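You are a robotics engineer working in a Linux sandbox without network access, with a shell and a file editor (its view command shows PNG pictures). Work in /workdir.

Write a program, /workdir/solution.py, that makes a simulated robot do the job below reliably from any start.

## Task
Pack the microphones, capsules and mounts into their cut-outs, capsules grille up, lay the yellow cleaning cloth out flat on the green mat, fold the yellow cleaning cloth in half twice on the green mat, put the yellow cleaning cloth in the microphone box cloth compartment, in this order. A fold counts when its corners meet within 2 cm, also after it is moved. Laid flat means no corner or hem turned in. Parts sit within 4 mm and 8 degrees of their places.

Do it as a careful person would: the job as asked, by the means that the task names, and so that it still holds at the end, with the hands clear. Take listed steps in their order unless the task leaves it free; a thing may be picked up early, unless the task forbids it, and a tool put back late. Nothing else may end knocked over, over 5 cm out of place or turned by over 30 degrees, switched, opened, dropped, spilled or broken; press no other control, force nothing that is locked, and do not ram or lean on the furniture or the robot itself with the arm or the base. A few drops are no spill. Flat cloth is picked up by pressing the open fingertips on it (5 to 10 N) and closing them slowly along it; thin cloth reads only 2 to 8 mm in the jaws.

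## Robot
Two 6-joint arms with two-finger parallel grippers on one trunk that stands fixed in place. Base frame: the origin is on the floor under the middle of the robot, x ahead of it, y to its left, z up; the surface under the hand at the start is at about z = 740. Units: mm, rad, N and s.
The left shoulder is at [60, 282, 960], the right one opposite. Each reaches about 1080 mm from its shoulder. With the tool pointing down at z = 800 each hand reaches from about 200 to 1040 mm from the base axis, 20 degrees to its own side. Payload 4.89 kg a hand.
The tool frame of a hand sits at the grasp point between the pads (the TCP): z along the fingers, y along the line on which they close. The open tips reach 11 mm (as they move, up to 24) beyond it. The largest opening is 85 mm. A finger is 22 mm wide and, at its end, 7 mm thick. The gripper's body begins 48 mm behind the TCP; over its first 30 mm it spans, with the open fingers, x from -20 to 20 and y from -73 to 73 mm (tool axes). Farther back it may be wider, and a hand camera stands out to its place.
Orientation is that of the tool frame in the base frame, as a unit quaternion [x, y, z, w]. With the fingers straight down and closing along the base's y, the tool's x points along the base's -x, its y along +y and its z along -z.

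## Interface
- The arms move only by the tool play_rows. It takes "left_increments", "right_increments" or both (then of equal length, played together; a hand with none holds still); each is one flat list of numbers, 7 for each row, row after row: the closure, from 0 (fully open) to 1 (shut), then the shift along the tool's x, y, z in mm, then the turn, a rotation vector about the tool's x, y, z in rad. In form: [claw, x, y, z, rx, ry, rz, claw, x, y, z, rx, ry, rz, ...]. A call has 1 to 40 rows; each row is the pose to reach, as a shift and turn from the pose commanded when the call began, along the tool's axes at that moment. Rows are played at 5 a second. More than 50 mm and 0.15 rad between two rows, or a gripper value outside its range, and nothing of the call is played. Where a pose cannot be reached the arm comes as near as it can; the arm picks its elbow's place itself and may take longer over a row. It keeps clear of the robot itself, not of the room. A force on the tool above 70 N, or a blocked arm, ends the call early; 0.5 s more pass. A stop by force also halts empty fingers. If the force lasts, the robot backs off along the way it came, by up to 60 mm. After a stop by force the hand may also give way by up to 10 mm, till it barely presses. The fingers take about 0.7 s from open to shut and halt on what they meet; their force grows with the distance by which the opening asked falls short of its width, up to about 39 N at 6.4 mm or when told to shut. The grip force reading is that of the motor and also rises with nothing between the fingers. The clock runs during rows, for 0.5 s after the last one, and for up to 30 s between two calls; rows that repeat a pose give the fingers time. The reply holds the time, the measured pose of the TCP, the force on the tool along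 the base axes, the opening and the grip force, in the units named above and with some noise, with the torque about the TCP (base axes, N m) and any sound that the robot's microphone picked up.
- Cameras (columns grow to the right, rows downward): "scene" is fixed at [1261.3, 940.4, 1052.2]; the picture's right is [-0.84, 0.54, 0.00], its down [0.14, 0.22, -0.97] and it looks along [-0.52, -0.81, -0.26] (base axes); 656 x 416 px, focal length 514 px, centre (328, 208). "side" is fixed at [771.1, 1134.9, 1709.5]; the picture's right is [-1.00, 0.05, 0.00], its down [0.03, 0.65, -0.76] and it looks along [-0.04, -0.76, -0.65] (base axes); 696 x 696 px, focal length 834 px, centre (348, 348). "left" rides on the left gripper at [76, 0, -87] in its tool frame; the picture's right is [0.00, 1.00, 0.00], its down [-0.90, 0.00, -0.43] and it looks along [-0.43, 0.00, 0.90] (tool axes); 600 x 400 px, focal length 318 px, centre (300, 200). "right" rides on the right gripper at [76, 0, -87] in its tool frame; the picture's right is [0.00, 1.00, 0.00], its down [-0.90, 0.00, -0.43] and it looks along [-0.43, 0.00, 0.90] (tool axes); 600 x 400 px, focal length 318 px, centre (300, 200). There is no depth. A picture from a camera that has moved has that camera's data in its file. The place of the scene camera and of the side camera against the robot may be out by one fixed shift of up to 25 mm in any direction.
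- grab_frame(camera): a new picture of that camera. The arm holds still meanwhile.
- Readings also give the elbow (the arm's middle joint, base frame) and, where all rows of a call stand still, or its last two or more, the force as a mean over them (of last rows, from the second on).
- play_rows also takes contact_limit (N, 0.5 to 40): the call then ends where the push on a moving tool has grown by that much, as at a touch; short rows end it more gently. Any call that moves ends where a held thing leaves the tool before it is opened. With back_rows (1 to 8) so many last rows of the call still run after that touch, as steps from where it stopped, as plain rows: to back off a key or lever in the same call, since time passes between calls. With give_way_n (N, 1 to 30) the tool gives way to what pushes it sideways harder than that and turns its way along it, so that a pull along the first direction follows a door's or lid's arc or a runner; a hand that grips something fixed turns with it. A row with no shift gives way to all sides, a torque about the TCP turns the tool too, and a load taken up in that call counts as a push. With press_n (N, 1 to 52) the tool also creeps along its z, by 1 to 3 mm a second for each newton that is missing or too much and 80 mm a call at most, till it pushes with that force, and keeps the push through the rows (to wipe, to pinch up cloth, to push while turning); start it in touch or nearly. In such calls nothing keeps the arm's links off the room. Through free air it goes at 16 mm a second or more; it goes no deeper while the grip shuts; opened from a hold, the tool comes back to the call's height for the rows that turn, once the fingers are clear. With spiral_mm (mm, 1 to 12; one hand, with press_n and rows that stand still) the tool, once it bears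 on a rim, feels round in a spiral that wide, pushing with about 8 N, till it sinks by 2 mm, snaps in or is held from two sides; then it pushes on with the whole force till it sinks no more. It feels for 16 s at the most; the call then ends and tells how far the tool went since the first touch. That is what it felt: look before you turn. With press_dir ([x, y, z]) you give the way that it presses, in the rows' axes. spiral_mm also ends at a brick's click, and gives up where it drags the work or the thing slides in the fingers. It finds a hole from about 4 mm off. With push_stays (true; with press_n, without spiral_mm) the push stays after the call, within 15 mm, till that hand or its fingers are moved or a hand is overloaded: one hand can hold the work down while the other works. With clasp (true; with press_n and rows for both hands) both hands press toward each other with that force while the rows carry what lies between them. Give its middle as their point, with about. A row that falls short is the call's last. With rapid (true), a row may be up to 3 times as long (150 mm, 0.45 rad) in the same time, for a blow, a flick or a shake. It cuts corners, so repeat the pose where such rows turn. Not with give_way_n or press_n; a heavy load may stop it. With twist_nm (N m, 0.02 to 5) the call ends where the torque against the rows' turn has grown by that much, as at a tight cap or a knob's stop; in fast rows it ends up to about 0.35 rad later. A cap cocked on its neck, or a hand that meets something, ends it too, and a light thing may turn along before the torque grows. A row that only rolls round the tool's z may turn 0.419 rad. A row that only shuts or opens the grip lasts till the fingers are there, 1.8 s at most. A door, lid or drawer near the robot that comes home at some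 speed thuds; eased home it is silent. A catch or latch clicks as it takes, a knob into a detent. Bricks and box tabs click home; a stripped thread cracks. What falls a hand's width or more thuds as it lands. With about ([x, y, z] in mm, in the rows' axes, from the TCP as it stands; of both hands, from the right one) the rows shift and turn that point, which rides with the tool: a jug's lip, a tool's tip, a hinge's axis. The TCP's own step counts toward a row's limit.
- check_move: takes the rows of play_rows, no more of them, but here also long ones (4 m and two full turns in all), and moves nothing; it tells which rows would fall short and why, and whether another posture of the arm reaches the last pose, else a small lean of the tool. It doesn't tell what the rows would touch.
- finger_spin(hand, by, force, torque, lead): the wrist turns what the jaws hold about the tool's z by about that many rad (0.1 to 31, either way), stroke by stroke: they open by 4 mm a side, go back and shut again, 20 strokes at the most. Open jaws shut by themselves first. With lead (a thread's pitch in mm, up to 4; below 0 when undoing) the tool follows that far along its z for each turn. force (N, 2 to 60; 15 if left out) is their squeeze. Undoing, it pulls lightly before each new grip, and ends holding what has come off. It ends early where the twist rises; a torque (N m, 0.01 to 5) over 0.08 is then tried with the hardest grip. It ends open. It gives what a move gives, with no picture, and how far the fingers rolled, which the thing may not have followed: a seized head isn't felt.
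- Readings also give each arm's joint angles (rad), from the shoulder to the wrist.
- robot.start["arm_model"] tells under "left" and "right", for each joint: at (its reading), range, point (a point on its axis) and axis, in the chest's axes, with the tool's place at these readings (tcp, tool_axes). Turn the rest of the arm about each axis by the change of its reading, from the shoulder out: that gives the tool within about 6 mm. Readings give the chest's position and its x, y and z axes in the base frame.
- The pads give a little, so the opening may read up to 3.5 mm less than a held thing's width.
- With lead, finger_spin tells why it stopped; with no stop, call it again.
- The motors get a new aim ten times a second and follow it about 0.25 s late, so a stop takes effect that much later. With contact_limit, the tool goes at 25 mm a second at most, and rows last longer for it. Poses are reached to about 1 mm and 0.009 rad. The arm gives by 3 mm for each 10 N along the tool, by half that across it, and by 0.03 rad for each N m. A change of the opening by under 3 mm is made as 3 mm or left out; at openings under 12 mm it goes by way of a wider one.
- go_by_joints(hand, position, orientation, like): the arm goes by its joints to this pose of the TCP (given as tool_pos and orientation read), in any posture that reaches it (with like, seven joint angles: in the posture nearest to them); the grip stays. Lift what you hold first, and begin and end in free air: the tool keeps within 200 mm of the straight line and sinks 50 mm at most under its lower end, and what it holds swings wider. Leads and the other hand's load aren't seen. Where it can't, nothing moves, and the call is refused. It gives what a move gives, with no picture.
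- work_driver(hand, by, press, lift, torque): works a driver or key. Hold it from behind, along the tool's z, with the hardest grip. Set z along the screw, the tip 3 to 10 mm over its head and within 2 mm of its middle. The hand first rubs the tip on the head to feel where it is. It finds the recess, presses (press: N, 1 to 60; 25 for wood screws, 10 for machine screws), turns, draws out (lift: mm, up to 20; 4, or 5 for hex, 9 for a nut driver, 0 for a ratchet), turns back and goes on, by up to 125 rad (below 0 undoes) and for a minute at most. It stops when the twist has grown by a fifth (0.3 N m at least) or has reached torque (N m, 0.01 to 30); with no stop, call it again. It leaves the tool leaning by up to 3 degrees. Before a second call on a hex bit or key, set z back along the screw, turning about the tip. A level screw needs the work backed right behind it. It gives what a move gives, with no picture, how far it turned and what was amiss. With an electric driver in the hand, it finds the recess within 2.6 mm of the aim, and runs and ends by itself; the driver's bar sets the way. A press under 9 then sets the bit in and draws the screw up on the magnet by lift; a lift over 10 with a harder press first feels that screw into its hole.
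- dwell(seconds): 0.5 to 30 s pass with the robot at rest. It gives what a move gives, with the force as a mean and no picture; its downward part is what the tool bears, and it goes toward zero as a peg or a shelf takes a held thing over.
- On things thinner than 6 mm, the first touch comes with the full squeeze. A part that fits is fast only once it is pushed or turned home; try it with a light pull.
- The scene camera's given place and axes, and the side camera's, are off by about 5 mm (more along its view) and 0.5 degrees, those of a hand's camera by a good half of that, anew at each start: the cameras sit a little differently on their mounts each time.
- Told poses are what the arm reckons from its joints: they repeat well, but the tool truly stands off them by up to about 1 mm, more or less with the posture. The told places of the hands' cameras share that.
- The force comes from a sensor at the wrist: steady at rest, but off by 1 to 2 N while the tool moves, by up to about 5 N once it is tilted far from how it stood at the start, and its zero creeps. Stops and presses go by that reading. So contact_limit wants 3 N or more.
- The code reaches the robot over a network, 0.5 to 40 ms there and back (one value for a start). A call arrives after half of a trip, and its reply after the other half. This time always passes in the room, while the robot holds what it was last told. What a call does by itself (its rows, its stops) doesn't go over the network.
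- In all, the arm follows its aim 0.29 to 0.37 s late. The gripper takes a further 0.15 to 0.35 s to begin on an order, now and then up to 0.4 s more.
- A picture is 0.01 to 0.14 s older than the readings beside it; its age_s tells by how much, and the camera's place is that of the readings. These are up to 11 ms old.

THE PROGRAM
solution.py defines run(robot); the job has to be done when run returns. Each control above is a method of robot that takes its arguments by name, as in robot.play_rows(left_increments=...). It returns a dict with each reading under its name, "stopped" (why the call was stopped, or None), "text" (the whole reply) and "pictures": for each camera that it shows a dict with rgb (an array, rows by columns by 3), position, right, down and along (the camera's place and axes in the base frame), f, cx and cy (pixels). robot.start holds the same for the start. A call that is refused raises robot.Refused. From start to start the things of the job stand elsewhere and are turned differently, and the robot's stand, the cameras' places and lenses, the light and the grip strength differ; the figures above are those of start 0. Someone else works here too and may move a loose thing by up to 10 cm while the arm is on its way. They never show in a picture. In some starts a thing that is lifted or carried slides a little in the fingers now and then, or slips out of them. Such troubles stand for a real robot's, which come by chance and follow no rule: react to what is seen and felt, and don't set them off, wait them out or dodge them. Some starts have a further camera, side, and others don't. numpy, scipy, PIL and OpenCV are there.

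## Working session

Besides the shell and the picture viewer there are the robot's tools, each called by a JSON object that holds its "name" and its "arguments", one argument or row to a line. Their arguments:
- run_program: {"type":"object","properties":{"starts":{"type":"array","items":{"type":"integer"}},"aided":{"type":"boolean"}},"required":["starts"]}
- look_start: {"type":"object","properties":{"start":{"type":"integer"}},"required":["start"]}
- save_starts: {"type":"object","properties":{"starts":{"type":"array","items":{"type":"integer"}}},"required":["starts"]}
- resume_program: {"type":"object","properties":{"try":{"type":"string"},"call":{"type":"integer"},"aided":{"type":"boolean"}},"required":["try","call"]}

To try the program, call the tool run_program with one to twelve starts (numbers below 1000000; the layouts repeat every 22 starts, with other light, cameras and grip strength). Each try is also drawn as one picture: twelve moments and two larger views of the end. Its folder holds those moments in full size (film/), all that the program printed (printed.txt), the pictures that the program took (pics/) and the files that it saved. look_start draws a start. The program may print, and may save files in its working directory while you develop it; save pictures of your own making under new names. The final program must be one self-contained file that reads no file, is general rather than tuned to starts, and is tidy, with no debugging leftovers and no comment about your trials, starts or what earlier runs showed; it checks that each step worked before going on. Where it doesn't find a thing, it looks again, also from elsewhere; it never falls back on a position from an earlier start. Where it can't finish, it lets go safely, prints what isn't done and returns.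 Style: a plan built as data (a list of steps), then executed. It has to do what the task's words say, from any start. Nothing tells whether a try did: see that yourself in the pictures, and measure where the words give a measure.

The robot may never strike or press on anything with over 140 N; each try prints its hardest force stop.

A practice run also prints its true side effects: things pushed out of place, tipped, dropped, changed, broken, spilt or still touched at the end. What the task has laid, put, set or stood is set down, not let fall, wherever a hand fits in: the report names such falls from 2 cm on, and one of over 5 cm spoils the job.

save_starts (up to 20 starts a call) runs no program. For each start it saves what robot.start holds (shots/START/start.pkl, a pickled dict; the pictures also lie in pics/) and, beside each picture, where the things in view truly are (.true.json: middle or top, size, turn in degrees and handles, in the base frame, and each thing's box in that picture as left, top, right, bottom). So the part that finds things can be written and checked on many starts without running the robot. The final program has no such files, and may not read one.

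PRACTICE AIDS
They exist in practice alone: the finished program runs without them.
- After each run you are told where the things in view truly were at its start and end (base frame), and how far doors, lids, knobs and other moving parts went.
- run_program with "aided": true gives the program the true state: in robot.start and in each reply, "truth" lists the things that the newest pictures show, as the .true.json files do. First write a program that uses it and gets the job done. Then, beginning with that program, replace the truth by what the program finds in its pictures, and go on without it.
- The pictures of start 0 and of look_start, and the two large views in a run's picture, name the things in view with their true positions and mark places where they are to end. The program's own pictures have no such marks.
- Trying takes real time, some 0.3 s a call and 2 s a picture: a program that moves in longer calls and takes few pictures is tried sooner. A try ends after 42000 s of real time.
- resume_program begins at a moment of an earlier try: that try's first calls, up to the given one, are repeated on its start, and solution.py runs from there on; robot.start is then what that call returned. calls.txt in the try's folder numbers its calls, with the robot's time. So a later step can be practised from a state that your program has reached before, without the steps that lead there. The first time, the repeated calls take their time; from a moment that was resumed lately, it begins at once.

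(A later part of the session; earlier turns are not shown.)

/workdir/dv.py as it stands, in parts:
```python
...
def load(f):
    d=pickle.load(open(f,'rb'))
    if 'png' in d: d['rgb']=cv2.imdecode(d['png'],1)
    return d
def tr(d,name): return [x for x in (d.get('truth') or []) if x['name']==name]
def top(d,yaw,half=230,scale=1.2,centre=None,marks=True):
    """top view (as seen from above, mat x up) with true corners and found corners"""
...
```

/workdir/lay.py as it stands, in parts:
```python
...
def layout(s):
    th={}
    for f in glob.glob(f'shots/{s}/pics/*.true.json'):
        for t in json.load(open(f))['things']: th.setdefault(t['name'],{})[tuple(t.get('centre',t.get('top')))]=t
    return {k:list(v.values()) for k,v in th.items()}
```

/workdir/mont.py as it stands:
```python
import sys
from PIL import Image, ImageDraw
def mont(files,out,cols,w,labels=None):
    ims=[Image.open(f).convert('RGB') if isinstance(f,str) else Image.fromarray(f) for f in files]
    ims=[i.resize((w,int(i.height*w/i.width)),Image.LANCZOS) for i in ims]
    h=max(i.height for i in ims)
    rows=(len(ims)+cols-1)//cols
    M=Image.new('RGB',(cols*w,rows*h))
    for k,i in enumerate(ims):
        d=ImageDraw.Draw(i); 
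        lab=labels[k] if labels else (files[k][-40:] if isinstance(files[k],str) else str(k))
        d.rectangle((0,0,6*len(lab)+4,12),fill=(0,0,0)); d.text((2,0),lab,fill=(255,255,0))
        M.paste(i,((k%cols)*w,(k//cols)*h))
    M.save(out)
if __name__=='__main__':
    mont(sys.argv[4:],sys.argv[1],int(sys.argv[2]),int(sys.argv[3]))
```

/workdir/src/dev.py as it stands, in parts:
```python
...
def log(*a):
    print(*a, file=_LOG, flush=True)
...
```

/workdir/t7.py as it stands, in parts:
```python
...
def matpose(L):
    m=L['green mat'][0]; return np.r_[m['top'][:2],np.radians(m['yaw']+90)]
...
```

{"name": "run_program", "arguments": {
  "starts": [0,2,7,9,10,14,15,17,20],
  "aided": true
}}

```text
start 0: the program ran to its end; ended at 317 s after 160 calls; force stops 0; side effects: none; picture: runs/012_start0/film.png
truly, at the start (base frame, mm): microphone box middle [550.0, 83.0, 754.0], turned -49.0 degrees; pencil microphone middle [579.0, 141.0, 758.0], turned 45.0 degrees; microphone capsule middle [644.0, 61.0, 762.0], turned 131.0 degrees; swivel mount middle [520.0, 130.0, 764.0], turned 37.0 degrees; pencil microphone middle [625.0, 171.0, 758.0], turned 38.0 degrees; microphone capsule middle [688.0, 99.0, 762.0], turned 131.0 degrees; swivel mount middle [575.0, 65.0, 764.0], turned 44.0 degrees; yellow cleaning cloth middle [1033.0, 566.0, 756.0], its own corners [[1016.0, 436.0, 741.0], [1052.0, 541.0, 742.0], [1080.0, 676.0, 742.0], [947.0, 553.0, 742.0]], 31% lying open; green mat top [845.0, 279.0, 740.0], turned -135.0 degrees; microphone box cloth compartment top [598.0, 124.0, 748.0], turned -49.0 degrees; blue jack lead middle [543.0, -260.0, 743.0]; red jack lead middle [592.0, -210.0, 743.0]; blue jack plug middle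 [637.0, -329.0, 747.0], turned -135.0 degrees; blue jack plug middle [612.0, -354.0, 747.0], turned -135.0 degrees; red jack plug middle [661.0, -305.0, 747.0], turned -135.0 degrees; red jack plug middle [687.0, -279.0, 747.0], turned -135.0 degrees
truly, at the end (base frame, mm): microphone box middle [507.0, 20.0, 754.0], turned -49.0 degrees; pencil microphone middle [539.0, 84.0, 759.0], turned -135.0 degrees; microphone capsule middle [601.0, 0.0, 762.0], turned 132.0 degrees; swivel mount middle [476.0, 64.0, 764.0], turned 37.0 degrees; pencil microphone middle [586.0, 115.0, 759.0], turned -141.0 degrees; microphone capsule middle [645.0, 40.0, 762.0], turned 132.0 degrees; swivel mount middle [531.0, 3.0, 764.0], turned 44.0 degrees; yellow cleaning cloth middle [772.0, 283.0, 742.0], its own corners [[979.0, 299.0, 748.0], [784.0, 99.0, 751.0], [571.0, 276.0, 741.0], [781.0, 450.0, 740.0]], 91% lying open; green mat top [845.0, 279.0, 740.0], turned -135.0 degrees; microphone box cloth compartment top [555.0, 61.0, 748.0], turned -49.0 degrees; blue jack lead middle [543.0, -260.0, 743.0]; blue jack plug middle [612.0, -354.0, 747.0], turned -135.0 degrees; blue jack plug middle [637.0, -329.0, 747.0], turned -135.0 degrees; red jack lead middle [592.0, -210.0, 743.0]; red jack plug middle [661.0, -305.0, 747.0], turned -135.0 degrees; red jack plug middle [687.0, -279.0, 747.0], turned -135.0 degrees

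start 2: the program ran to its end; ended at 388 s after 180 calls; force stops 0; side effects: none; picture: runs/012_start2/film.png
truly, at the start (base frame, mm): microphone box middle [745.0, 128.0, 754.0], turned -112.0 degrees; pencil microphone middle [810.0, 128.0, 758.0], turned -18.0 degrees; microphone capsule middle [769.0, 34.0, 762.0], turned 68.0 degrees; swivel mount middle [773.0, 176.0, 764.0], turned -26.0 degrees; pencil microphone middle [858.0, 101.0, 758.0], turned -25.0 degrees; microphone capsule middle [823.0, 12.0, 762.0], turned 68.0 degrees; swivel mount middle [741.0, 97.0, 764.0], turned -19.0 degrees; yellow cleaning cloth middle [1011.0, 600.0, 756.0], its own corners [[995.0, 486.0, 741.0], [1006.0, 575.0, 741.0], [1025.0, 709.0, 745.0], [958.0, 554.0, 741.0]], 27% lying open; green mat top [845.0, 350.0, 740.0], turned -135.0 degrees; microphone box cloth compartment top [803.0, 104.0, 748.0], turned -112.0 degrees; blue jack plug middle [637.0, -258.0, 747.0], turned -135.0 degrees; blue jack plug middle [612.0, -284.0, 747.0], turned -135.0 degrees; red jack plug middle [661.0, -234.0, 747.0], turned -135.0 degrees; red jack plug middle [687.0, -209.0, 747.0], turned -135.0 degrees; blue jack lead middle [543.0, -189.0, 743.0]; red jack lead middle [592.0, -140.0, 743.0]
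truly, at the end (base frame, mm): microphone box middle [671.0, 13.0, 754.0], turned -130.0 degrees; pencil microphone middle [740.0, 24.0, 759.0], turned -27.0 degrees; microphone capsule middle [669.0, -86.0, 762.0], turned 52.0 degrees; swivel mount middle [708.0, 48.0, 764.0], turned -43.0 degrees; pencil microphone middle [785.0, -10.0, 759.0], turned -34.0 degrees; microphone capsule middle [722.0, -116.0, 762.0], turned 55.0 degrees; swivel mount middle [668.0, -7.0, 764.0], turned -31.0 degrees; yellow cleaning cloth middle [766.0, 465.0, 743.0], its own corners [[572.0, 361.0, 748.0], [852.0, 382.0, 744.0], [860.0, 654.0, 752.0], [854.0, 375.0, 745.0]], 46% lying open; green mat top [845.0, 350.0, 740.0], turned -135.0 degrees; microphone box cloth compartment top [719.0, -28.0, 748.0], turned -130.0 degrees; blue jack plug middle [612.0, -284.0, 747.0], turned -135.0 degrees; blue jack lead middle [543.0, -189.0, 743.0]; blue jack plug middle [637.0, -258.0, 747.0], turned -135.0 degrees; red jack plug middle [661.0, -234.0, 747.0], turned -135.0 degrees; red jack lead middle [592.0, -140.0, 743.0]

start 7: the program ran to its end; ended at 294 s after 146 calls; force stops 0; side effects: none; picture: runs/012_start7/film.png
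truly, at the start (base frame, mm): microphone box middle [682.0, 124.0, 754.0], turned 166.0 degrees; pencil microphone middle [692.0, 59.0, 758.0], turned -100.0 degrees; microphone capsule middle [593.0, 86.0, 762.0], turned -14.0 degrees; swivel mount middle [734.0, 103.0, 764.0], turned -108.0 degrees; pencil microphone middle [672.0, 8.0, 758.0], turned -107.0 degrees; microphone capsule middle [579.0, 30.0, 762.0], turned -14.0 degrees; swivel mount middle [651.0, 123.0, 764.0], turned -101.0 degrees; yellow cleaning cloth middle [990.0, 506.0, 758.0], its own corners [[968.0, 396.0, 741.0], [997.0, 490.0, 741.0], [990.0, 632.0, 741.0], [924.0, 453.0, 743.0]], 28% lying open; green mat top [845.0, 279.0, 740.0], turned -135.0 degrees; microphone box cloth compartment top [667.0, 62.0, 748.0], turned 166.0 degrees; blue jack plug middle [637.0, -329.0, 747.0], turned -135.0 degrees; red jack plug middle [661.0, -305.0, 747.0], turned -135.0 degrees; blue jack plug middle [612.0, -354.0, 747.0], turned -135.0 degrees; red jack plug middle [687.0, -279.0, 747.0], turned -135.0 degrees; blue jack lead middle [543.0, -260.0, 743.0]; red jack lead middle [592.0, -211.0, 743.0]
truly, at the end (base frame, mm): microphone box middle [586.0, 29.0, 754.0], turned -134.0 degrees; pencil microphone middle [628.0, 4.0, 759.0], turned -44.0 degrees; microphone capsule middle [575.0, -72.0, 762.0], turned 48.0 degrees; swivel mount middle [634.0, 61.0, 764.0], turned -48.0 degrees; pencil microphone middle [665.0, -40.0, 759.0], turned -48.0 degrees; microphone capsule middle [617.0, -111.0, 762.0], turned 47.0 degrees; swivel mount middle [573.0, 3.0, 764.0], turned -36.0 degrees; yellow cleaning cloth middle [803.0, 257.0, 742.0], its own corners [[820.0, 458.0, 751.0], [990.0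, 245.0, 741.0], [780.0, 80.0, 741.0], [606.0, 270.0, 745.0]], 96% lying open; green mat top [845.0, 279.0, 740.0], turned -135.0 degrees; microphone box cloth compartment top [631.0, -15.0, 748.0], turned -134.0 degrees; red jack lead middle [592.0, -211.0, 743.0]; red jack plug middle [687.0, -279.0, 747.0], turned -135.0 degrees; red t-shirt middle [1288.0, 505.0, 784.0], its own corners (two of the hem, then the upper outer ends) [[1360.0, 444.0, 744.0], [1267.0, 499.0, 742.0], [1435.0, 539.0, 752.0], [1294.0, 414.0, 741.0]], the middle of its top edge [1232.0, 605.0, 744.0], 12% lying open; red jack plug middle [661.0, -305.0, 747.0], turned -135.0 degrees; blue jack lead middle [543.0, -260.0, 743.0]; blue jack plug middle [637.0, -329.0, 747.0], turned -135.0 degrees

start 9: the program ran to its end; ended at 199 s after 91 calls; force stops 0; side effects: mic box is still touched; picture: runs/012_start9/film.png
truly, at the start (base frame, mm): microphone box middle [711.0, 95.0, 754.0], turned -84.0 degrees; pencil microphone middle [768.0, 126.0, 758.0], turned 10.0 degrees; microphone capsule middle [778.0, 24.0, 762.0], turned 96.0 degrees; swivel mount middle [713.0, 150.0, 764.0], turned 2.0 degrees; pencil microphone middle [824.0, 125.0, 758.0], turned 3.0 degrees; microphone capsule middle [835.0, 30.0, 762.0], turned 96.0 degrees; swivel mount middle [723.0, 66.0, 764.0], turned 9.0 degrees; yellow cleaning cloth middle [1052.0, 570.0, 757.0], its own corners [[1026.0, 456.0, 741.0], [1041.0, 556.0, 741.0], [1075.0, 698.0, 743.0], [984.0, 510.0, 741.0]], 28% lying open; green mat top [845.0, 350.0, 740.0], turned -135.0 degrees; microphone box cloth compartment top [774.0, 102.0, 748.0], turned -84.0 degrees; blue jack plug middle [612.0,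 -284.0, 747.0], turned -135.0 degrees; blue jack plug middle [637.0, -258.0, 747.0], turned -135.0 degrees; blue jack lead middle [543.0, -189.0, 743.0]; red jack plug middle [661.0, -234.0, 747.0], turned -135.0 degrees; red jack lead middle [592.0, -140.0, 743.0]; red jack plug middle [687.0, -209.0, 747.0], turned -135.0 degrees
truly, at the end (base frame, mm): microphone box middle [607.0, 75.0, 754.0], turned -133.0 degrees; pencil microphone middle [720.0, 34.0, 758.0], turned -35.0 degrees; microphone capsule middle [602.0, -23.0, 762.0], turned 50.0 degrees; swivel mount middle [648.0, 107.0, 764.0], turned -50.0 degrees; pencil microphone middle [740.0, 7.0, 758.0], turned 138.0 degrees; microphone capsule middle [647.0, -61.0, 762.0], turned 56.0 degrees; swivel mount middle [598.0, 51.0, 764.0], turned -37.0 degrees; yellow cleaning cloth middle [726.0, 337.0, 743.0], its own corners [[578.0, 310.0, 755.0], [699.0, 161.0, 741.0], [932.0, 298.0, 742.0], [752.0, 529.0, 746.0]], 86% lying open; green mat top [845.0, 350.0, 740.0], turned -135.0 degrees; microphone box cloth compartment top [653.0, 32.0, 748.0], turned -133.0 degrees; red jack lead middle [592.0, -140.0, 743.0]; red jack plug middle [687.0, -209.0, 747.0], turned -135.0 degrees; blue jack lead middle [543.0, -189.0, 743.0]; red jack plug middle [661.0, -234.0, 747.0], turned -135.0 degrees; blue jack plug middle [637.0, -258.0, 747.0], turned -135.0 degrees
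EXC Halt('stopped in row 19 (right hand): the held thing left the tool; the commanded pose is now the me

start 10: the program ran to its end; ended at 61 s after 36 calls; force stops 0; side effects: none; picture: runs/012_start10/film.png
truly, at the start (base frame, mm): microphone box middle [796.0, 66.0, 754.0], turned 7.0 degrees; pencil microphone middle [763.0, 122.0, 758.0], turned 101.0 degrees; microphone capsule middle [866.0, 133.0, 762.0], turned -173.0 degrees; swivel mount middle [740.0, 67.0, 764.0], turned 93.0 degrees; pencil microphone middle [763.0, 177.0, 758.0], turned 94.0 degrees; microphone capsule middle [858.0, 190.0, 762.0], turned -173.0 degrees; swivel mount middle [824.0, 77.0, 764.0], turned 100.0 degrees; yellow cleaning cloth middle [1066.0, 599.0, 758.0], its own corners [[1055.0, 483.0, 741.0], [1073.0, 584.0, 741.0], [1068.0, 744.0, 741.0], [998.0, 539.0, 741.0]], 28% lying open; green mat top [880.0, 314.0, 740.0], turned -135.0 degrees; microphone box cloth compartment top [788.0, 128.0, 748.0], turned 7.0 degrees; red jack plug middle [696.0, -270.0, 747.0], turned -135.0 degrees; red jack plug middle [722.0, -244.0, 747.0], turned -135.0 degrees; blue jack plug middle [672.0, -294.0, 747.0], turned -135.0 degrees; blue jack plug middle [647.0, -319.0, 747.0], turned -135.0 degrees; red jack lead middle [628.0, -175.0, 743.0]; blue jack lead middle [578.0, -225.0, 743.0]
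truly, at the end (base frame, mm): microphone box middle [744.0, -50.0, 754.0], turned 47.0 degrees; pencil microphone middle [657.0, 29.0, 759.0], turned 133.0 degrees; microphone capsule middle [754.0, 48.0, 762.0], turned -133.0 degrees; swivel mount middle [699.0, -76.0, 764.0], turned 130.0 degrees; pencil microphone middle [651.0, 58.0, 759.0], turned -51.0 degrees; microphone capsule middle [717.0, 91.0, 762.0], turned -134.0 degrees; swivel mount middle [758.0, -26.0, 764.0], turned 140.0 degrees; yellow cleaning cloth middle [1066.0, 599.0, 758.0], its own corners [[1055.0, 483.0, 741.0], [1073.0, 584.0, 741.0], [1068.0, 744.0, 741.0], [998.0, 539.0, 741.0]], 28% lying open; green mat top [880.0, 314.0, 740.0], turned -135.0 degrees; microphone box cloth compartment top [698.0, -7.0, 748.0], turned 47.0 degrees; blue jack lead middle [578.0, -225.0, 743.0]; blue jack plug middle [647.0, -319.0, 747.0], turned -135.0 degrees; blue jack plug middle [672.0, -294.0, 747.0], turned -135.0 degrees; red jack lead middle [628.0, -175.0, 743.0]; red jack plug middle [696.0, -270.0, 747.0], turned -135.0 degrees
EXC Halt('no smooth way to the next pose')

start 14: the program ran to its end; ended at 195 s after 92 calls; force stops 0; side effects: mic box is still touched; mic cloth is still touched; picture: runs/012_start14/film.png
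truly, at the start (base frame, mm): microphone box middle [689.0, 93.0, 754.0], turned 164.0 degrees; pencil microphone middle [697.0, 29.0, 758.0], turned -102.0 degrees; microphone capsule middle [599.0, 58.0, 762.0], turned -16.0 degrees; swivel mount middle [740.0, 71.0, 764.0], turned -110.0 degrees; pencil microphone middle [676.0, -22.0, 758.0], turned -109.0 degrees; microphone capsule middle [583.0, 2.0, 762.0], turned -16.0 degrees; swivel mount middle [658.0, 94.0, 764.0], turned -103.0 degrees; yellow cleaning cloth middle [1041.0, 549.0, 761.0], its own corners [[1015.0, 438.0, 741.0], [1036.0, 535.0, 741.0], [1056.0, 679.0, 742.0], [1008.0, 466.0, 779.0]], 20% lying open; green mat top [845.0, 279.0, 740.0], turned -135.0 degrees; microphone box cloth compartment top [672.0, 33.0, 748.0], turned 164.0 degrees; blue jack lead middle [543.0, -260.0, 743.0]; red jack lead middle [592.0, -211.0, 743.0]; blue jack plug middle [637.0, -329.0, 747.0], turned -135.0 degrees; red jack plug middle [661.0, -305.0, 747.0], turned -135.0 degrees; blue jack plug middle [612.0, -354.0, 747.0], turned -135.0 degrees; red jack plug middle [687.0, -279.0, 747.0], turned -135.0 degrees
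truly, at the end (base frame, mm): microphone box middle [614.0, 18.0, 754.0], turned -136.0 degrees; pencil microphone middle [657.0, -13.0, 759.0], turned -47.0 degrees; microphone capsule middle [597.0, -82.0, 762.0], turned 47.0 degrees; swivel mount middle [660.0, 48.0, 764.0], turned -50.0 degrees; pencil microphone middle [692.0, -67.0, 759.0], turned -51.0 degrees; microphone capsule middle [634.0, -125.0, 762.0], turned 44.0 degrees; swivel mount middle [598.0, -7.0, 764.0], turned -41.0 degrees; yellow cleaning cloth middle [765.0, 286.0, 742.0], its own corners [[971.0, 281.0, 741.0], [772.0, 468.0, 741.0], [559.0, 289.0, 741.0], [761.0, 83.0, 746.0]], 96% lying open; green mat top [845.0, 279.0, 740.0], turned -135.0 degrees; microphone box cloth compartment top [657.0, -27.0, 748.0], turned -136.0 degrees; red jack lead middle [592.0, -211.0, 743.0]; red jack plug middle [687.0, -279.0, 747.0], turned -135.0 degrees; red jack plug middle [661.0, -305.0, 747.0], turned -135.0 degrees; blue jack lead middle [543.0, -260.0, 743.0]; blue jack plug middle [637.0, -329.0, 747.0], turned -135.0 degrees
EXC Halt('the right hand fell short')

start 15: the program ran to its end; ended at 302 s after 154 calls; force stops 0; side effects: none; picture: runs/012_start15/film.png
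truly, at the start (base frame, mm): microphone box middle [493.0, -83.0, 754.0], turned 63.0 degrees; pencil microphone middle [428.0, -78.0, 758.0], turned 157.0 degrees; microphone capsule middle [478.0, 13.0, 762.0], turned -117.0 degrees; swivel mount middle [461.0, -128.0, 764.0], turned 149.0 degrees; pencil microphone middle [383.0, -46.0, 758.0], turned 150.0 degrees; microphone capsule middle [426.0, 40.0, 762.0], turned -117.0 degrees; swivel mount middle [500.0, -53.0, 764.0], turned 156.0 degrees; yellow cleaning cloth middle [385.0, 493.0, 759.0], its own corners [[451.0, 400.0, 741.0], [401.0, 479.0, 740.0], [359.0, 604.0, 744.0], [359.0, 414.0, 743.0]], 26% lying open; green mat top [400.0, 195.0, 740.0], turned -90.0 degrees; microphone box cloth compartment top [437.0, -54.0, 748.0], turned 63.0 degrees; red jack lead middle [568.0, -330.0, 743.0]; red jack plug middle [683.0, -312.0, 747.0], turned -90.0 degrees; red jack plug middle [683.0, -348.0, 747.0], turned -90.0 degrees; blue jack lead middle [568.0, -400.0, 743.0]; blue jack plug middle [683.0, -382.0, 747.0], turned -90.0 degrees; blue jack plug middle [683.0, -418.0, 747.0], turned -90.0 degrees
truly, at the end (base frame, mm): microphone box middle [388.0, -169.0, 754.0], turned 92.0 degrees; pencil microphone middle [335.0, -168.0, 759.0], turned 179.0 degrees; microphone capsule middle [336.0, -82.0, 762.0], turned -94.0 degrees; swivel mount middle [383.0, -223.0, 764.0], turned -177.0 degrees; pencil microphone middle [276.0, -154.0, 759.0], turned 173.0 degrees; microphone capsule middle [277.0, -78.0, 762.0], turned -96.0 degrees; swivel mount middle [384.0, -136.0, 764.0], turned 179.0 degrees; yellow cleaning cloth middle [438.0, 129.0, 741.0], its own corners [[581.0, -17.0, 741.0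], [294.0, -2.0, 752.0], [307.0, 280.0, 754.0], [588.0, 268.0, 741.0]], 97% lying open; green mat top [400.0, 195.0, 740.0], turned -90.0 degrees; microphone box cloth compartment top [325.0, -171.0, 748.0], turned 92.0 degrees; blue jack lead middle [568.0, -400.0, 743.0]; red jack lead middle [568.0, -330.0, 743.0]; blue jack plug middle [683.0, -382.0, 747.0], turned -90.0 degrees; red jack plug middle [683.0, -348.0, 747.0], turned -90.0 degrees; blue jack plug middle [683.0, -418.0, 747.0], turned -90.0 degrees; red jack plug middle [683.0, -312.0, 747.0], turned -90.0 degrees

start 17: the program ran to its end; ended at 217 s after 106 calls; force stops 0; side effects: none; picture: runs/012_start17/film.png
truly, at the start (base frame, mm): microphone box middle [646.0, 187.0, 754.0], turned -50.0 degrees; pencil microphone middle [675.0, 245.0, 758.0], turned 44.0 degrees; microphone capsule middle [740.0, 165.0, 762.0], turned 130.0 degrees; swivel mount middle [616.0, 234.0, 764.0], turned 36.0 degrees; pencil microphone middle [722.0, 275.0, 758.0], turned 37.0 degrees; microphone capsule middle [785.0, 203.0, 762.0], turned 130.0 degrees; swivel mount middle [671.0, 169.0, 764.0], turned 43.0 degrees; yellow cleaning cloth middle [1027.0, 601.0, 758.0], its own corners [[1016.0, 486.0, 741.0], [1027.0, 575.0, 741.0], [1042.0, 712.0, 745.0], [973.0, 564.0, 741.0]], 27% lying open; green mat top [845.0, 279.0, 740.0], turned -135.0 degrees; microphone box cloth compartment top [694.0, 228.0, 748.0], turned -50.0 degrees; red jack plug middle [687.0, -279.0, 747.0], turned -135.0 degrees; red jack lead middle [592.0, -211.0, 743.0]; red jack plug middle [661.0, -305.0, 747.0], turned -135.0 degrees; blue jack plug middle [637.0, -329.0, 747.0], turned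 -135.0 degrees; blue jack lead middle [543.0, -260.0, 743.0]; blue jack plug middle [612.0, -354.0, 747.0], turned -135.0 degrees
truly, at the end (base frame, mm): microphone box middle [517.0, 18.0, 754.0], turned -49.0 degrees; pencil microphone middle [550.0, 84.0, 759.0], turned -134.0 degrees; microphone capsule middle [609.0, -2.0, 762.0], turned 134.0 degrees; swivel mount middle [486.0, 58.0, 764.0], turned 36.0 degrees; pencil microphone middle [596.0, 116.0, 759.0], turned -141.0 degrees; microphone capsule middle [651.0, 40.0, 762.0], turned 133.0 degrees; swivel mount middle [537.0, 1.0, 764.0], turned 44.0 degrees; yellow cleaning cloth middle [1006.0, 596.0, 753.0], its own corners [[946.0, 478.0, 741.0], [998.0, 570.0, 741.0], [1042.0, 712.0, 744.0], [937.0, 570.0, 742.0]], 29% lying open; green mat top [845.0, 279.0, 740.0], turned -135.0 degrees; microphone box cloth compartment top [565.0, 59.0, 748.0], turned -49.0 degrees; red t-shirt middle [1288.0, 505.0, 784.0], its own corners (two of the hem, then the upper outer ends) [[1360.0, 444.0, 744.0], [1267.0, 499.0, 742.0], [1435.0, 539.0, 752.0], [1294.0, 414.0, 741.0]], the middle of its top edge [1232.0, 605.0, 744.0], 12% lying open; blue jack lead middle [543.0, -260.0, 743.0]; blue jack plug middle [612.0, -354.0, 747.0], turned -135.0 degrees; blue jack plug middle [637.0, -329.0, 747.0], turned -135.0 degrees; red jack lead middle [592.0, -211.0, 743.0]; red jack plug middle [661.0, -305.0, 747.0], turned -135.0 degrees

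start 20: the program ran to its end; ended at 194 s after 106 calls; force stops 0; side effects: none; picture: runs/012_start20/film.png
truly, at the start (base frame, mm): microphone box middle [693.0, -89.0, 754.0], turned 36.0 degrees; pencil microphone middle [637.0, -56.0, 758.0], turned 130.0 degrees; microphone capsule middle [721.0, 4.0, 762.0], turned -144.0 degrees; swivel mount middle [644.0, -116.0, 764.0], turned 122.0 degrees; pencil microphone middle [610.0, -7.0, 758.0], turned 123.0 degrees; microphone capsule middle [687.0, 50.0, 762.0], turned -144.0 degrees; swivel mount middle [712.0, -65.0, 764.0], turned 129.0 degrees; yellow cleaning cloth middle [1010.0, 423.0, 759.0], its own corners [[996.0, 308.0, 741.0], [1008.0, 403.0, 741.0], [1040.0, 543.0, 742.0], [948.0, 371.0, 741.0]], 25% lying open; green mat top [845.0, 208.0, 740.0], turned -135.0 degrees; microphone box cloth compartment top [655.0, -39.0, 748.0], turned 36.0 degrees; blue jack lead middle [543.0, -331.0, 743.0]; red jack lead middle [592.0, -281.0, 743.0]; blue jack plug middle [612.0, -425.0, 747.0], turned -135.0 degrees; blue jack plug middle [637.0, -400.0, 747.0], turned -135.0 degrees; red jack plug middle [661.0, -376.0, 747.0], turned -135.0 degrees; red jack plug middle [686.0, -350.0, 747.0], turned -135.0 degrees
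truly, at the end (base frame, mm): microphone box middle [661.0, -119.0, 754.0], turned 45.0 degrees; pencil microphone middle [602.0, -94.0, 759.0], turned 139.0 degrees; microphone capsule middle [676.0, -23.0, 762.0], turned -135.0 degrees; swivel mount middle [617.0, -152.0, 764.0], turned 131.0 degrees; pencil microphone middle [567.0, -48.0, 759.0], turned -48.0 degrees; microphone capsule middle [635.0, 18.0, 762.0], turned -135.0 degrees; swivel mount middle [677.0, -92.0, 764.0], turned 138.0 degrees; yellow cleaning cloth middle [999.0, 411.0, 753.0], its own corners [[1001.0, 294.0, 744.0], [1005.0, 401.0, 740.0], [1033.0, 547.0, 742.0], [914.0, 326.0, 741.0]], 34% lying open; green mat top [845.0, 208.0, 740.0], turned -135.0 degrees; microphone box cloth compartment top [617.0, -74.0, 748.0], turned 45.0 degrees; red t-shirt middle [1288.0, 434.0, 784.0], its own corners (two of the hem, then the upper outer ends) [[1360.0, 373.0, 744.0], [1267.0, 428.0, 742.0], [1435.0, 468.0, 752.0], [1294.0, 343.0, 741.0]], the middle of its top edge [1232.0, 535.0, 744.0], 12% lying open; blue jack lead middle [543.0, -331.0, 743.0]; blue jack plug middle [612.0, -425.0, 747.0], turned -135.0 degrees; red jack lead middle [592.0, -281.0, 743.0]; blue jack plug middle [637.0, -400.0, 747.0], turned -135.0 degrees; red jack plug middle [661.0, -376.0, 747.0], turned -135.0 degrees
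```

```bash
cd /workdir && cat > cyc.py <<'E'
from dv import *
import ast
def cycles(run):
    for r in sorted(glob.glob(f'runs/{run}_*'),key=lambda r:int(r.split('start')[1])):
        for k,l in enumerate(x for x in open(r+'/log.txt') if x.startswith('CYCLE')):
            yield r,k,ast.literal_eval(l[6:])
def pic(r,n): 
    f=glob.glob(f'{r}/p{n:03d}_*.pkl'); return load(f[0]) if f else None
if __name__=='__main__':
  ims=[];labs=[]
  from t7 import matpose; from lay import layout
  for r,k,c in cycles(sys.argv[1]):
    s=int(r.split('start')[1]); d=pic(r,c['pic1']) if 'pic1' in c else None
    P=' | '.join(f"d{p['d']} D{p['D']} {p['rel'][0]}{p['h']} l{p['lean']} c{p['true']} e{p['err']:.0f}" for p in c['par'].values())
    print(s,k,P,'n',c['steps'],'s',c['sense'],'FH'[0]*c['flipped']+'H'*c['hem'],c['o'],*[c[x] for x in('retry1','retry2') if x in c],c.get('W'),c.get('o3'),tr(d,'yellow cleaning cloth')[0]['lies_open'] if d else '')
    if d: ims.append(top(d,matpose(layout(s%22))[2],200,1.2)); labs.append(f'{s}/{k}')
  mont(ims,'v/a.jpg',6,300,labs)
E
python cyc.py 012; for s in 0 2 7 9 14 15 17 20; do echo $s $(grep -c FETCH runs/012_start$s/log.txt); done; grep -h -B3 Traceback runs/012_start{9,10,14}/log.txt | cut -c1-330
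```

```text
0 0 d-5 D20 s2.5 l11 c0 e4 | d-29 D15 p5 l0 c3 e1 n 1 s -1 FH [0.0, 0.8] (['left'], [2.0]) 284 [2.0, 0.8] 0.96
0 1 d-43 D15 s5 l0 c0 e1 | d0 D20 s5 l0 c3 e7 n 1 s -1 H [1.5, 0.8] 281 [1.2, 0.8] 0.98
0 2 d-4 D11 p5 l0 c3 e6 | d1 D15 p2.5 l0 c2 e3 n 1 s -1 H [0.0, 0.0] (['left', 'right'], [1.5, 0.0]) (['right'], [2.0]) 263 [0.8, 2.0] 0.97
0 3 d-43 D11 s2.5 l0 c3 e7 | d44 D20 p2.5 l0 c2 e3 n 3 s -1 H [1.2, 0.0] (['right'], [2.0]) 281 [1.2, 2.0] 0.98
0 4 d-2 D15 p5 l0 c3 e4 | d42 D11 s5 l0 c2 e2 n 1 s -1 H [0.0, 0.0] (['left', 'right'], [0.0, 1.5]) (['left'], [2.0]) 270 [2.0, 1.5] 0.91
2 0 d-19 D11 p2.5 l0 c2 e1 | d-35 D15 s2.5 l2 c0 e9 n 3 s -1 F [0.0, 0.0] (['left', 'right'], [2.0, 1.6]) 340 [2.0, 1.6] 0.46
2 1 d-39 D20 s5 l0 c2 e3 | d21 D15 p5 l7 c0 e2 n 3 s -1  [0.0, 1.6] (['left'], [2.0]) 368 [2.3, 1.2] 0.5
2 2 d46 D11 s5 l0 c2 e6 | d26 D20 s2.5 l7 c0 e2 n 1 s -1  [0.0, 1.2] (['left'], [0.0]) (['left'], [2.0]) 401 [2.0, 1.2] 0.47
2 3 d-1 D15 s2.5 l0 c2 e17 | d46 D20 s2.5 l5 c0 e5 n 3 s -1  [0.0, 0.0] (['left', 'right'], [2.3, 0.0]) (['right'], [1.6]) 389 [2.3, 1.6] 0.49
2 4 d-46 D20 p5 l0 c2 e4 | d46 D11 p5 l0 c0 e2 n 3 s -1  [0.0, 1.6] (['left'], [0.0]) (['left'], [1.6]) 406 [1.6, 1.6] 0.46
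7 0 d-13 D15 s2.5 l9 c0 e3 | d5 D11 p2.5 l0 c3 e6 n 3 s -1 FH [0.0, 0.0] (['left', 'right'], [2.0, 1.5]) 264 [2.0, 1.5] 0.92
7 1 d0 D15 p2.5 l0 c1 e4 | d-5 D15 s2.5 l0 c2 e4 n 3 s 1 H [0.0, 0.0] (['left', 'right'], [2.0, 1.5]) 258 [2.0, 1.5] 0.94
7 2 d1 D20 s5 l14 c1 e9 | d-9 D20 p2.5 l0 c2 e17 n 3 s 1 H [1.5, 0.4] 274 [1.5, 0.4] 
9 0 d-46 D20 p2.5 l0 c3 e3 | d46 D20 s2.5 l-7 c0 e5 n 3 s -1  [1.2, 0.0] (['right'], [1.6]) 267 [1.2, 2.1] 0.86
14 0 d-5 D15 p5 l0 c1 e2 | d46 D15 s2.5 l0 c2 e2 n 1 s -1 H [0.0, 0.0] (['left', 'right'], [1.9, 1.6]) 274 [1.9, 1.9] 0.96
15 0 d46 D11 p5 l0 c2 e2 | d-46 D20 p2.5 l0 c3 e3 n 3 s -1 F [0.0, 1.6] (['left'], [0.0]) (['left'], [0.0]) None None 
15 1 d46 D11 s2.5 l0 c2 e5 | d-46 D20 p2.5 l0 c3 e4 n 1 s -1 F [0.0, 1.2] (['left'], [0.0]) (['left'], [0.0]) None None 
15 2 d25 D20 s5 l0 c2 e4 | d-46 D11 p2.5 l0 c3 e5 n 3 s -1 F [0.0, 1.2] (['left'], [0.0]) (['left'], [1.6]) 261 [1.6, 1.2] 0.89
15 3 d-43 D20 p2.5 l0 c3 e4 | d19 D11 s5 l0 c0 e2 n 1 s -1 H [1.6, 0.0] (['right'], [0.0]) (['right'], [2.3]) 278 [1.6, 2.3] 0.95
15 4 d5 D20 p2.5 l0 c2 e6 | d1 D11 s2.5 l0 c1 e2 n 3 s -1 FH [0.0, 0.0] (['left', 'right'], [1.6, 1.6]) 262 [1.6, 1.6] 0.97
0 1
2 1
7 7
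9 4
14 3
15 0
17 10
20 10
  #89 t=193.9 n=8 l [744.6, 345.2, 1236.4] F[-0.6, -1.6, 0.4] o84.9 g0.1
  #90 pic p028 left [[578, 310, 755], [699, 161, 741], [932, 298, 742], [752, 529, 746]] 0.86 765.0
  #91 t=199.3 n=19 l [931.4, 288.7, 766.3] F[0.0, -0.6, 1.2] o23.9 g0.0 r [705.5, 164.1, 792.4] F[-1.7, -1.9, 4.0] o20.0 g0.1 stopped in row 19 (right hand): the held thing left the tool; the commanded pose is now the measured one
Traceback (most recent call last):
--
box miss 3.0080337697363673
  #35 t=60.9 n=23 l [712.2, 397.0, 1219.7] F[0.0, 0.0, -1.2] o85.3 g0.1
  #36 pic p015 left [[1055, 483, 741], [1073, 584, 741], [1068, 744, 741], [998, 539, 741]] 0.28 796.0
Traceback (most recent call last):
--
  #90 t=190.0 n=8 l [739.0, 284.1, 1239.7] F[0.0, -1.3, -0.1] o85.2 g0.1
  #91 pic p031 left [[971, 281, 741], [772, 468, 741], [560, 289, 745], [761, 83, 746]] 0.96 752.0
  #92 t=195.3 n=21 l [558.5, 285.9, 767.4] F[0.2, -0.3, 0.9] o23.9 g0.0 r [754.7, 86.6, 784.6] F[-2.2, 0.1, 34.4] o25.1 g2.6
Traceback (most recent call last):
```

View /workdir/v/a.jpg

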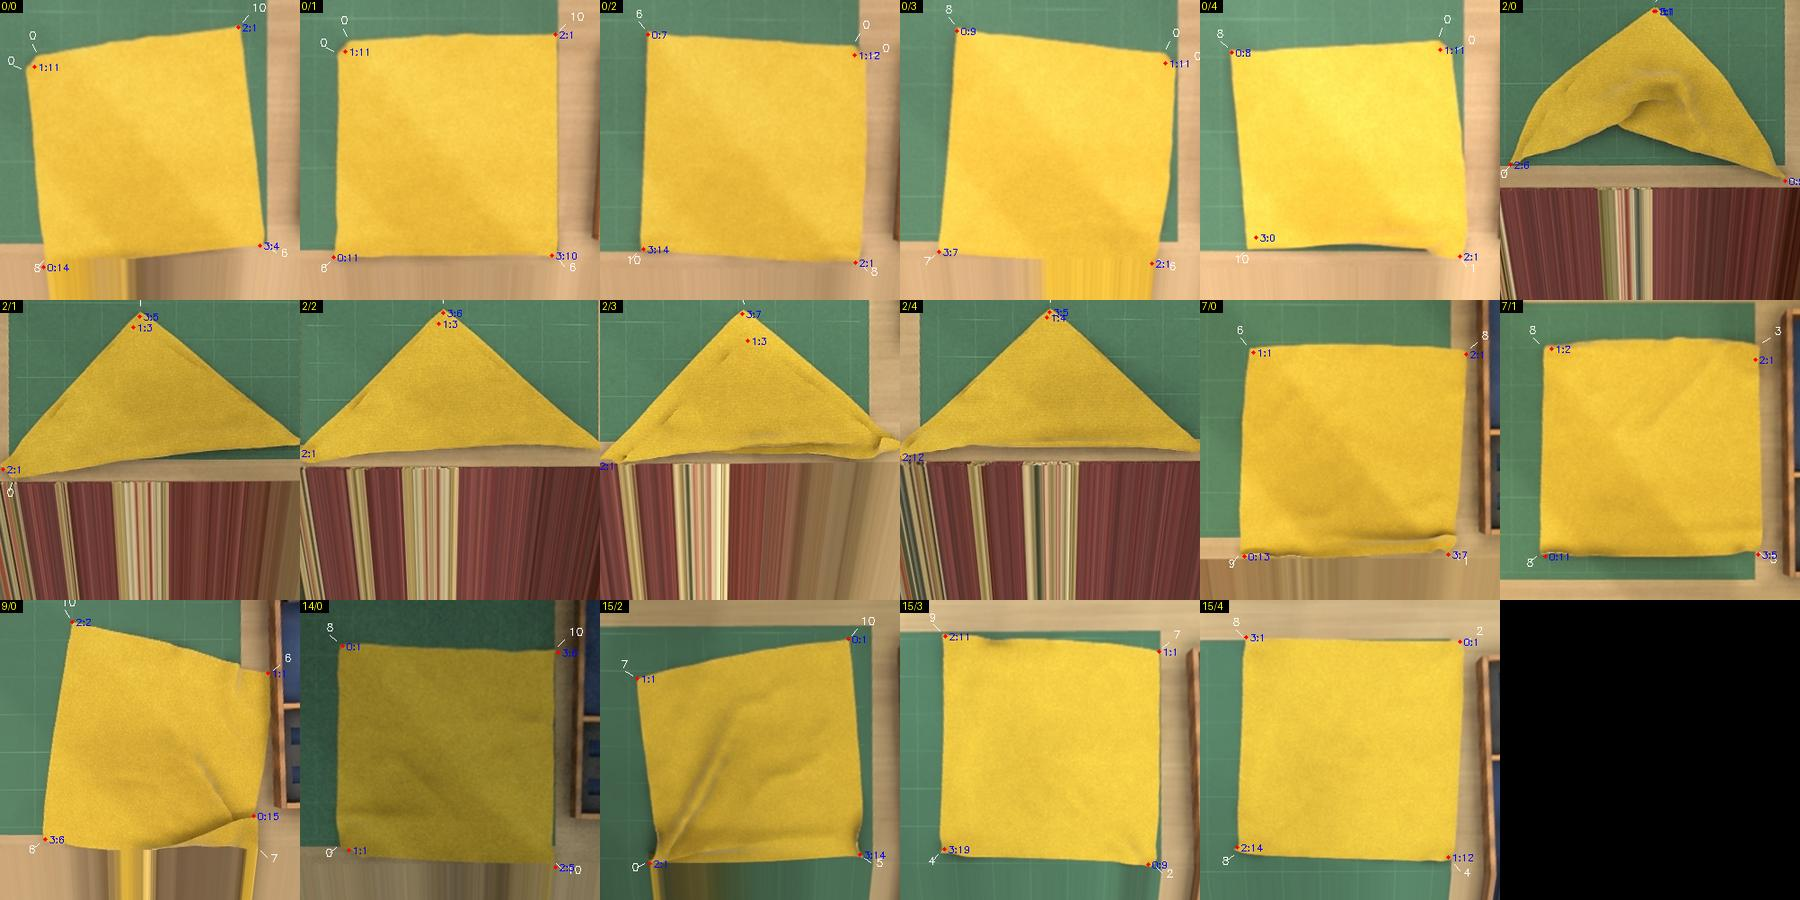

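```bash
cd /workdir && cat > t9.py <<'E'
from cyc import *
ims=[];labs=[]
for r,k,c in cycles('012'):
    s=int(r.split('start')[1])
    if (s,k) in [(0,1),(0,2),(0,3),(7,1),(15,3),(15,4)]:
        for n in (c['pic0']+1,c['pic0']+2,c['pic1']-2,c['pic1']-1):
            d=pic(r,n); ims.append(np.ascontiguousarray(d['rgb'][150:330,165:435])); labs.append(f'{s}/{k} {n}')
mont(ims,'v/a.jpg',4,400,labs)
E
python t9.py; grep -A5 FETCH runs/012_start17/log.txt | grep -E "FETCH|n=6" | cut -c1-110 | head -8;  grep -A5 FETCH runs/012_start20/log.txt | grep -E "FETCH|n=6" | cut -c1-110 | head -6; grep -A5 FETCH runs/012_start7/log.txt | grep -E "FETCH|n=6" | cut -c1-110
```

```text
FETCH [-76.7 279.3   1. ] 0.3461305269828849 [ 18.3 -97.5]
  #40 t=69.8 n=6 l [992.5, 532.4, 767.8] F[1.4, -0.1, 8.6] o0.0 g31.7
FETCH [-76.  264.2   1. ] 0.3785679369390007 [  13.8 -105. ]
  #47 t=86.0 n=6 l [984.2, 521.3, 767.1] F[0.5, -0.9, 9.2] o0.0 g31.0
FETCH [-29.1 256.8   1. ] 0.6533054314436205 [11.5 90. ]
  #54 t=101.9 n=6 l [1007.3, 483.6, 766.9] F[1.0, 1.9, 7.9] o0.0 g28.0
FETCH [-74.3 257.3   1. ] 0.4716244841516011 [  13.8 -105. ]
  #61 t=117.6 n=6 l [979.2, 517.4, 767.4] F[1.1, 0.2, 9.4] o0.0 g30.4
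FETCH [ 35.5 176.9   1. ] 0.1856345274262835 [ 9.2 90. ]
  #40 t=65.6 n=6 l [998.8, 312.3, 765.9] F[-0.7, 0.8, 6.9] o0.0 g33.5
FETCH [  7.5 171.3   1. ] 0.6178861701270586 [ 4.6 90. ]
  #47 t=80.2 n=6 l [975.4, 327.3, 765.7] F[0.8, 1.2, 7.8] o0.0 g34.6
FETCH [  6.6 168.6   1. ] 0.5987398991110129 [ 2.3 90. ]
  #54 t=94.3 n=6 l [972.9, 328.7, 765.6] F[1.1, 1.5, 7.9] o0.0 g34.0
FETCH [-70.2 174.7   1. ] 0.08287477723396044 [ 0. 90.]
  #40 t=70.0 n=6 l [921.1, 454.4, 764.9] F[1.3, 0.9, 6.9] o0.0 g30.9
FETCH [-146.3  353.2    1. ] 0.3599214805991691 [ 16. -90.]
  #47 t=89.1 n=6 l [990.7, 627.1, 766.6] F[-2.6, -1.6, 7.7] o0.0 g30.2
FETCH [-141.7  363.5    1. ] 0.5710153508891062 [ 18.3 -90. ]
  #54 t=103.3 n=6 l [999.0, 633.5, 766.9] F[-1.4, -1.9, 7.1] o0.0 g28.4
FETCH [-138.7  374.4    1. ] 0.6862226063627798 [ 25.2 -90. ]
  #61 t=117.7 n=6 l [1007.6, 638.1, 766.9] F[-0.6, -3.0, 8.8] o0.0 g27.8
FETCH [-63.6 166.9   1. ] 0.1490388192032498 [ 0. 90.]
  #68 t=131.9 n=6 l [920.2, 446.2, 764.9] F[-0.1, 1.8, 8.1] o0.0 g30.6
FETCH [-58.6 158.4   1. ] 0.20269913741107617 [ 0. 90.]
  #75 t=146.0 n=6 l [917.7, 436.8, 765.0] F[0.3, 1.8, 7.3] o0.0 g30.0
FETCH [-55.6 149.7   1. ] 0.26157421790470614 [ 0. 90.]
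  #82 t=160.2 n=6 l [914.2, 430.4, 765.0] F[-0.1, 2.7, 8.8] o1.1 g37.7
```

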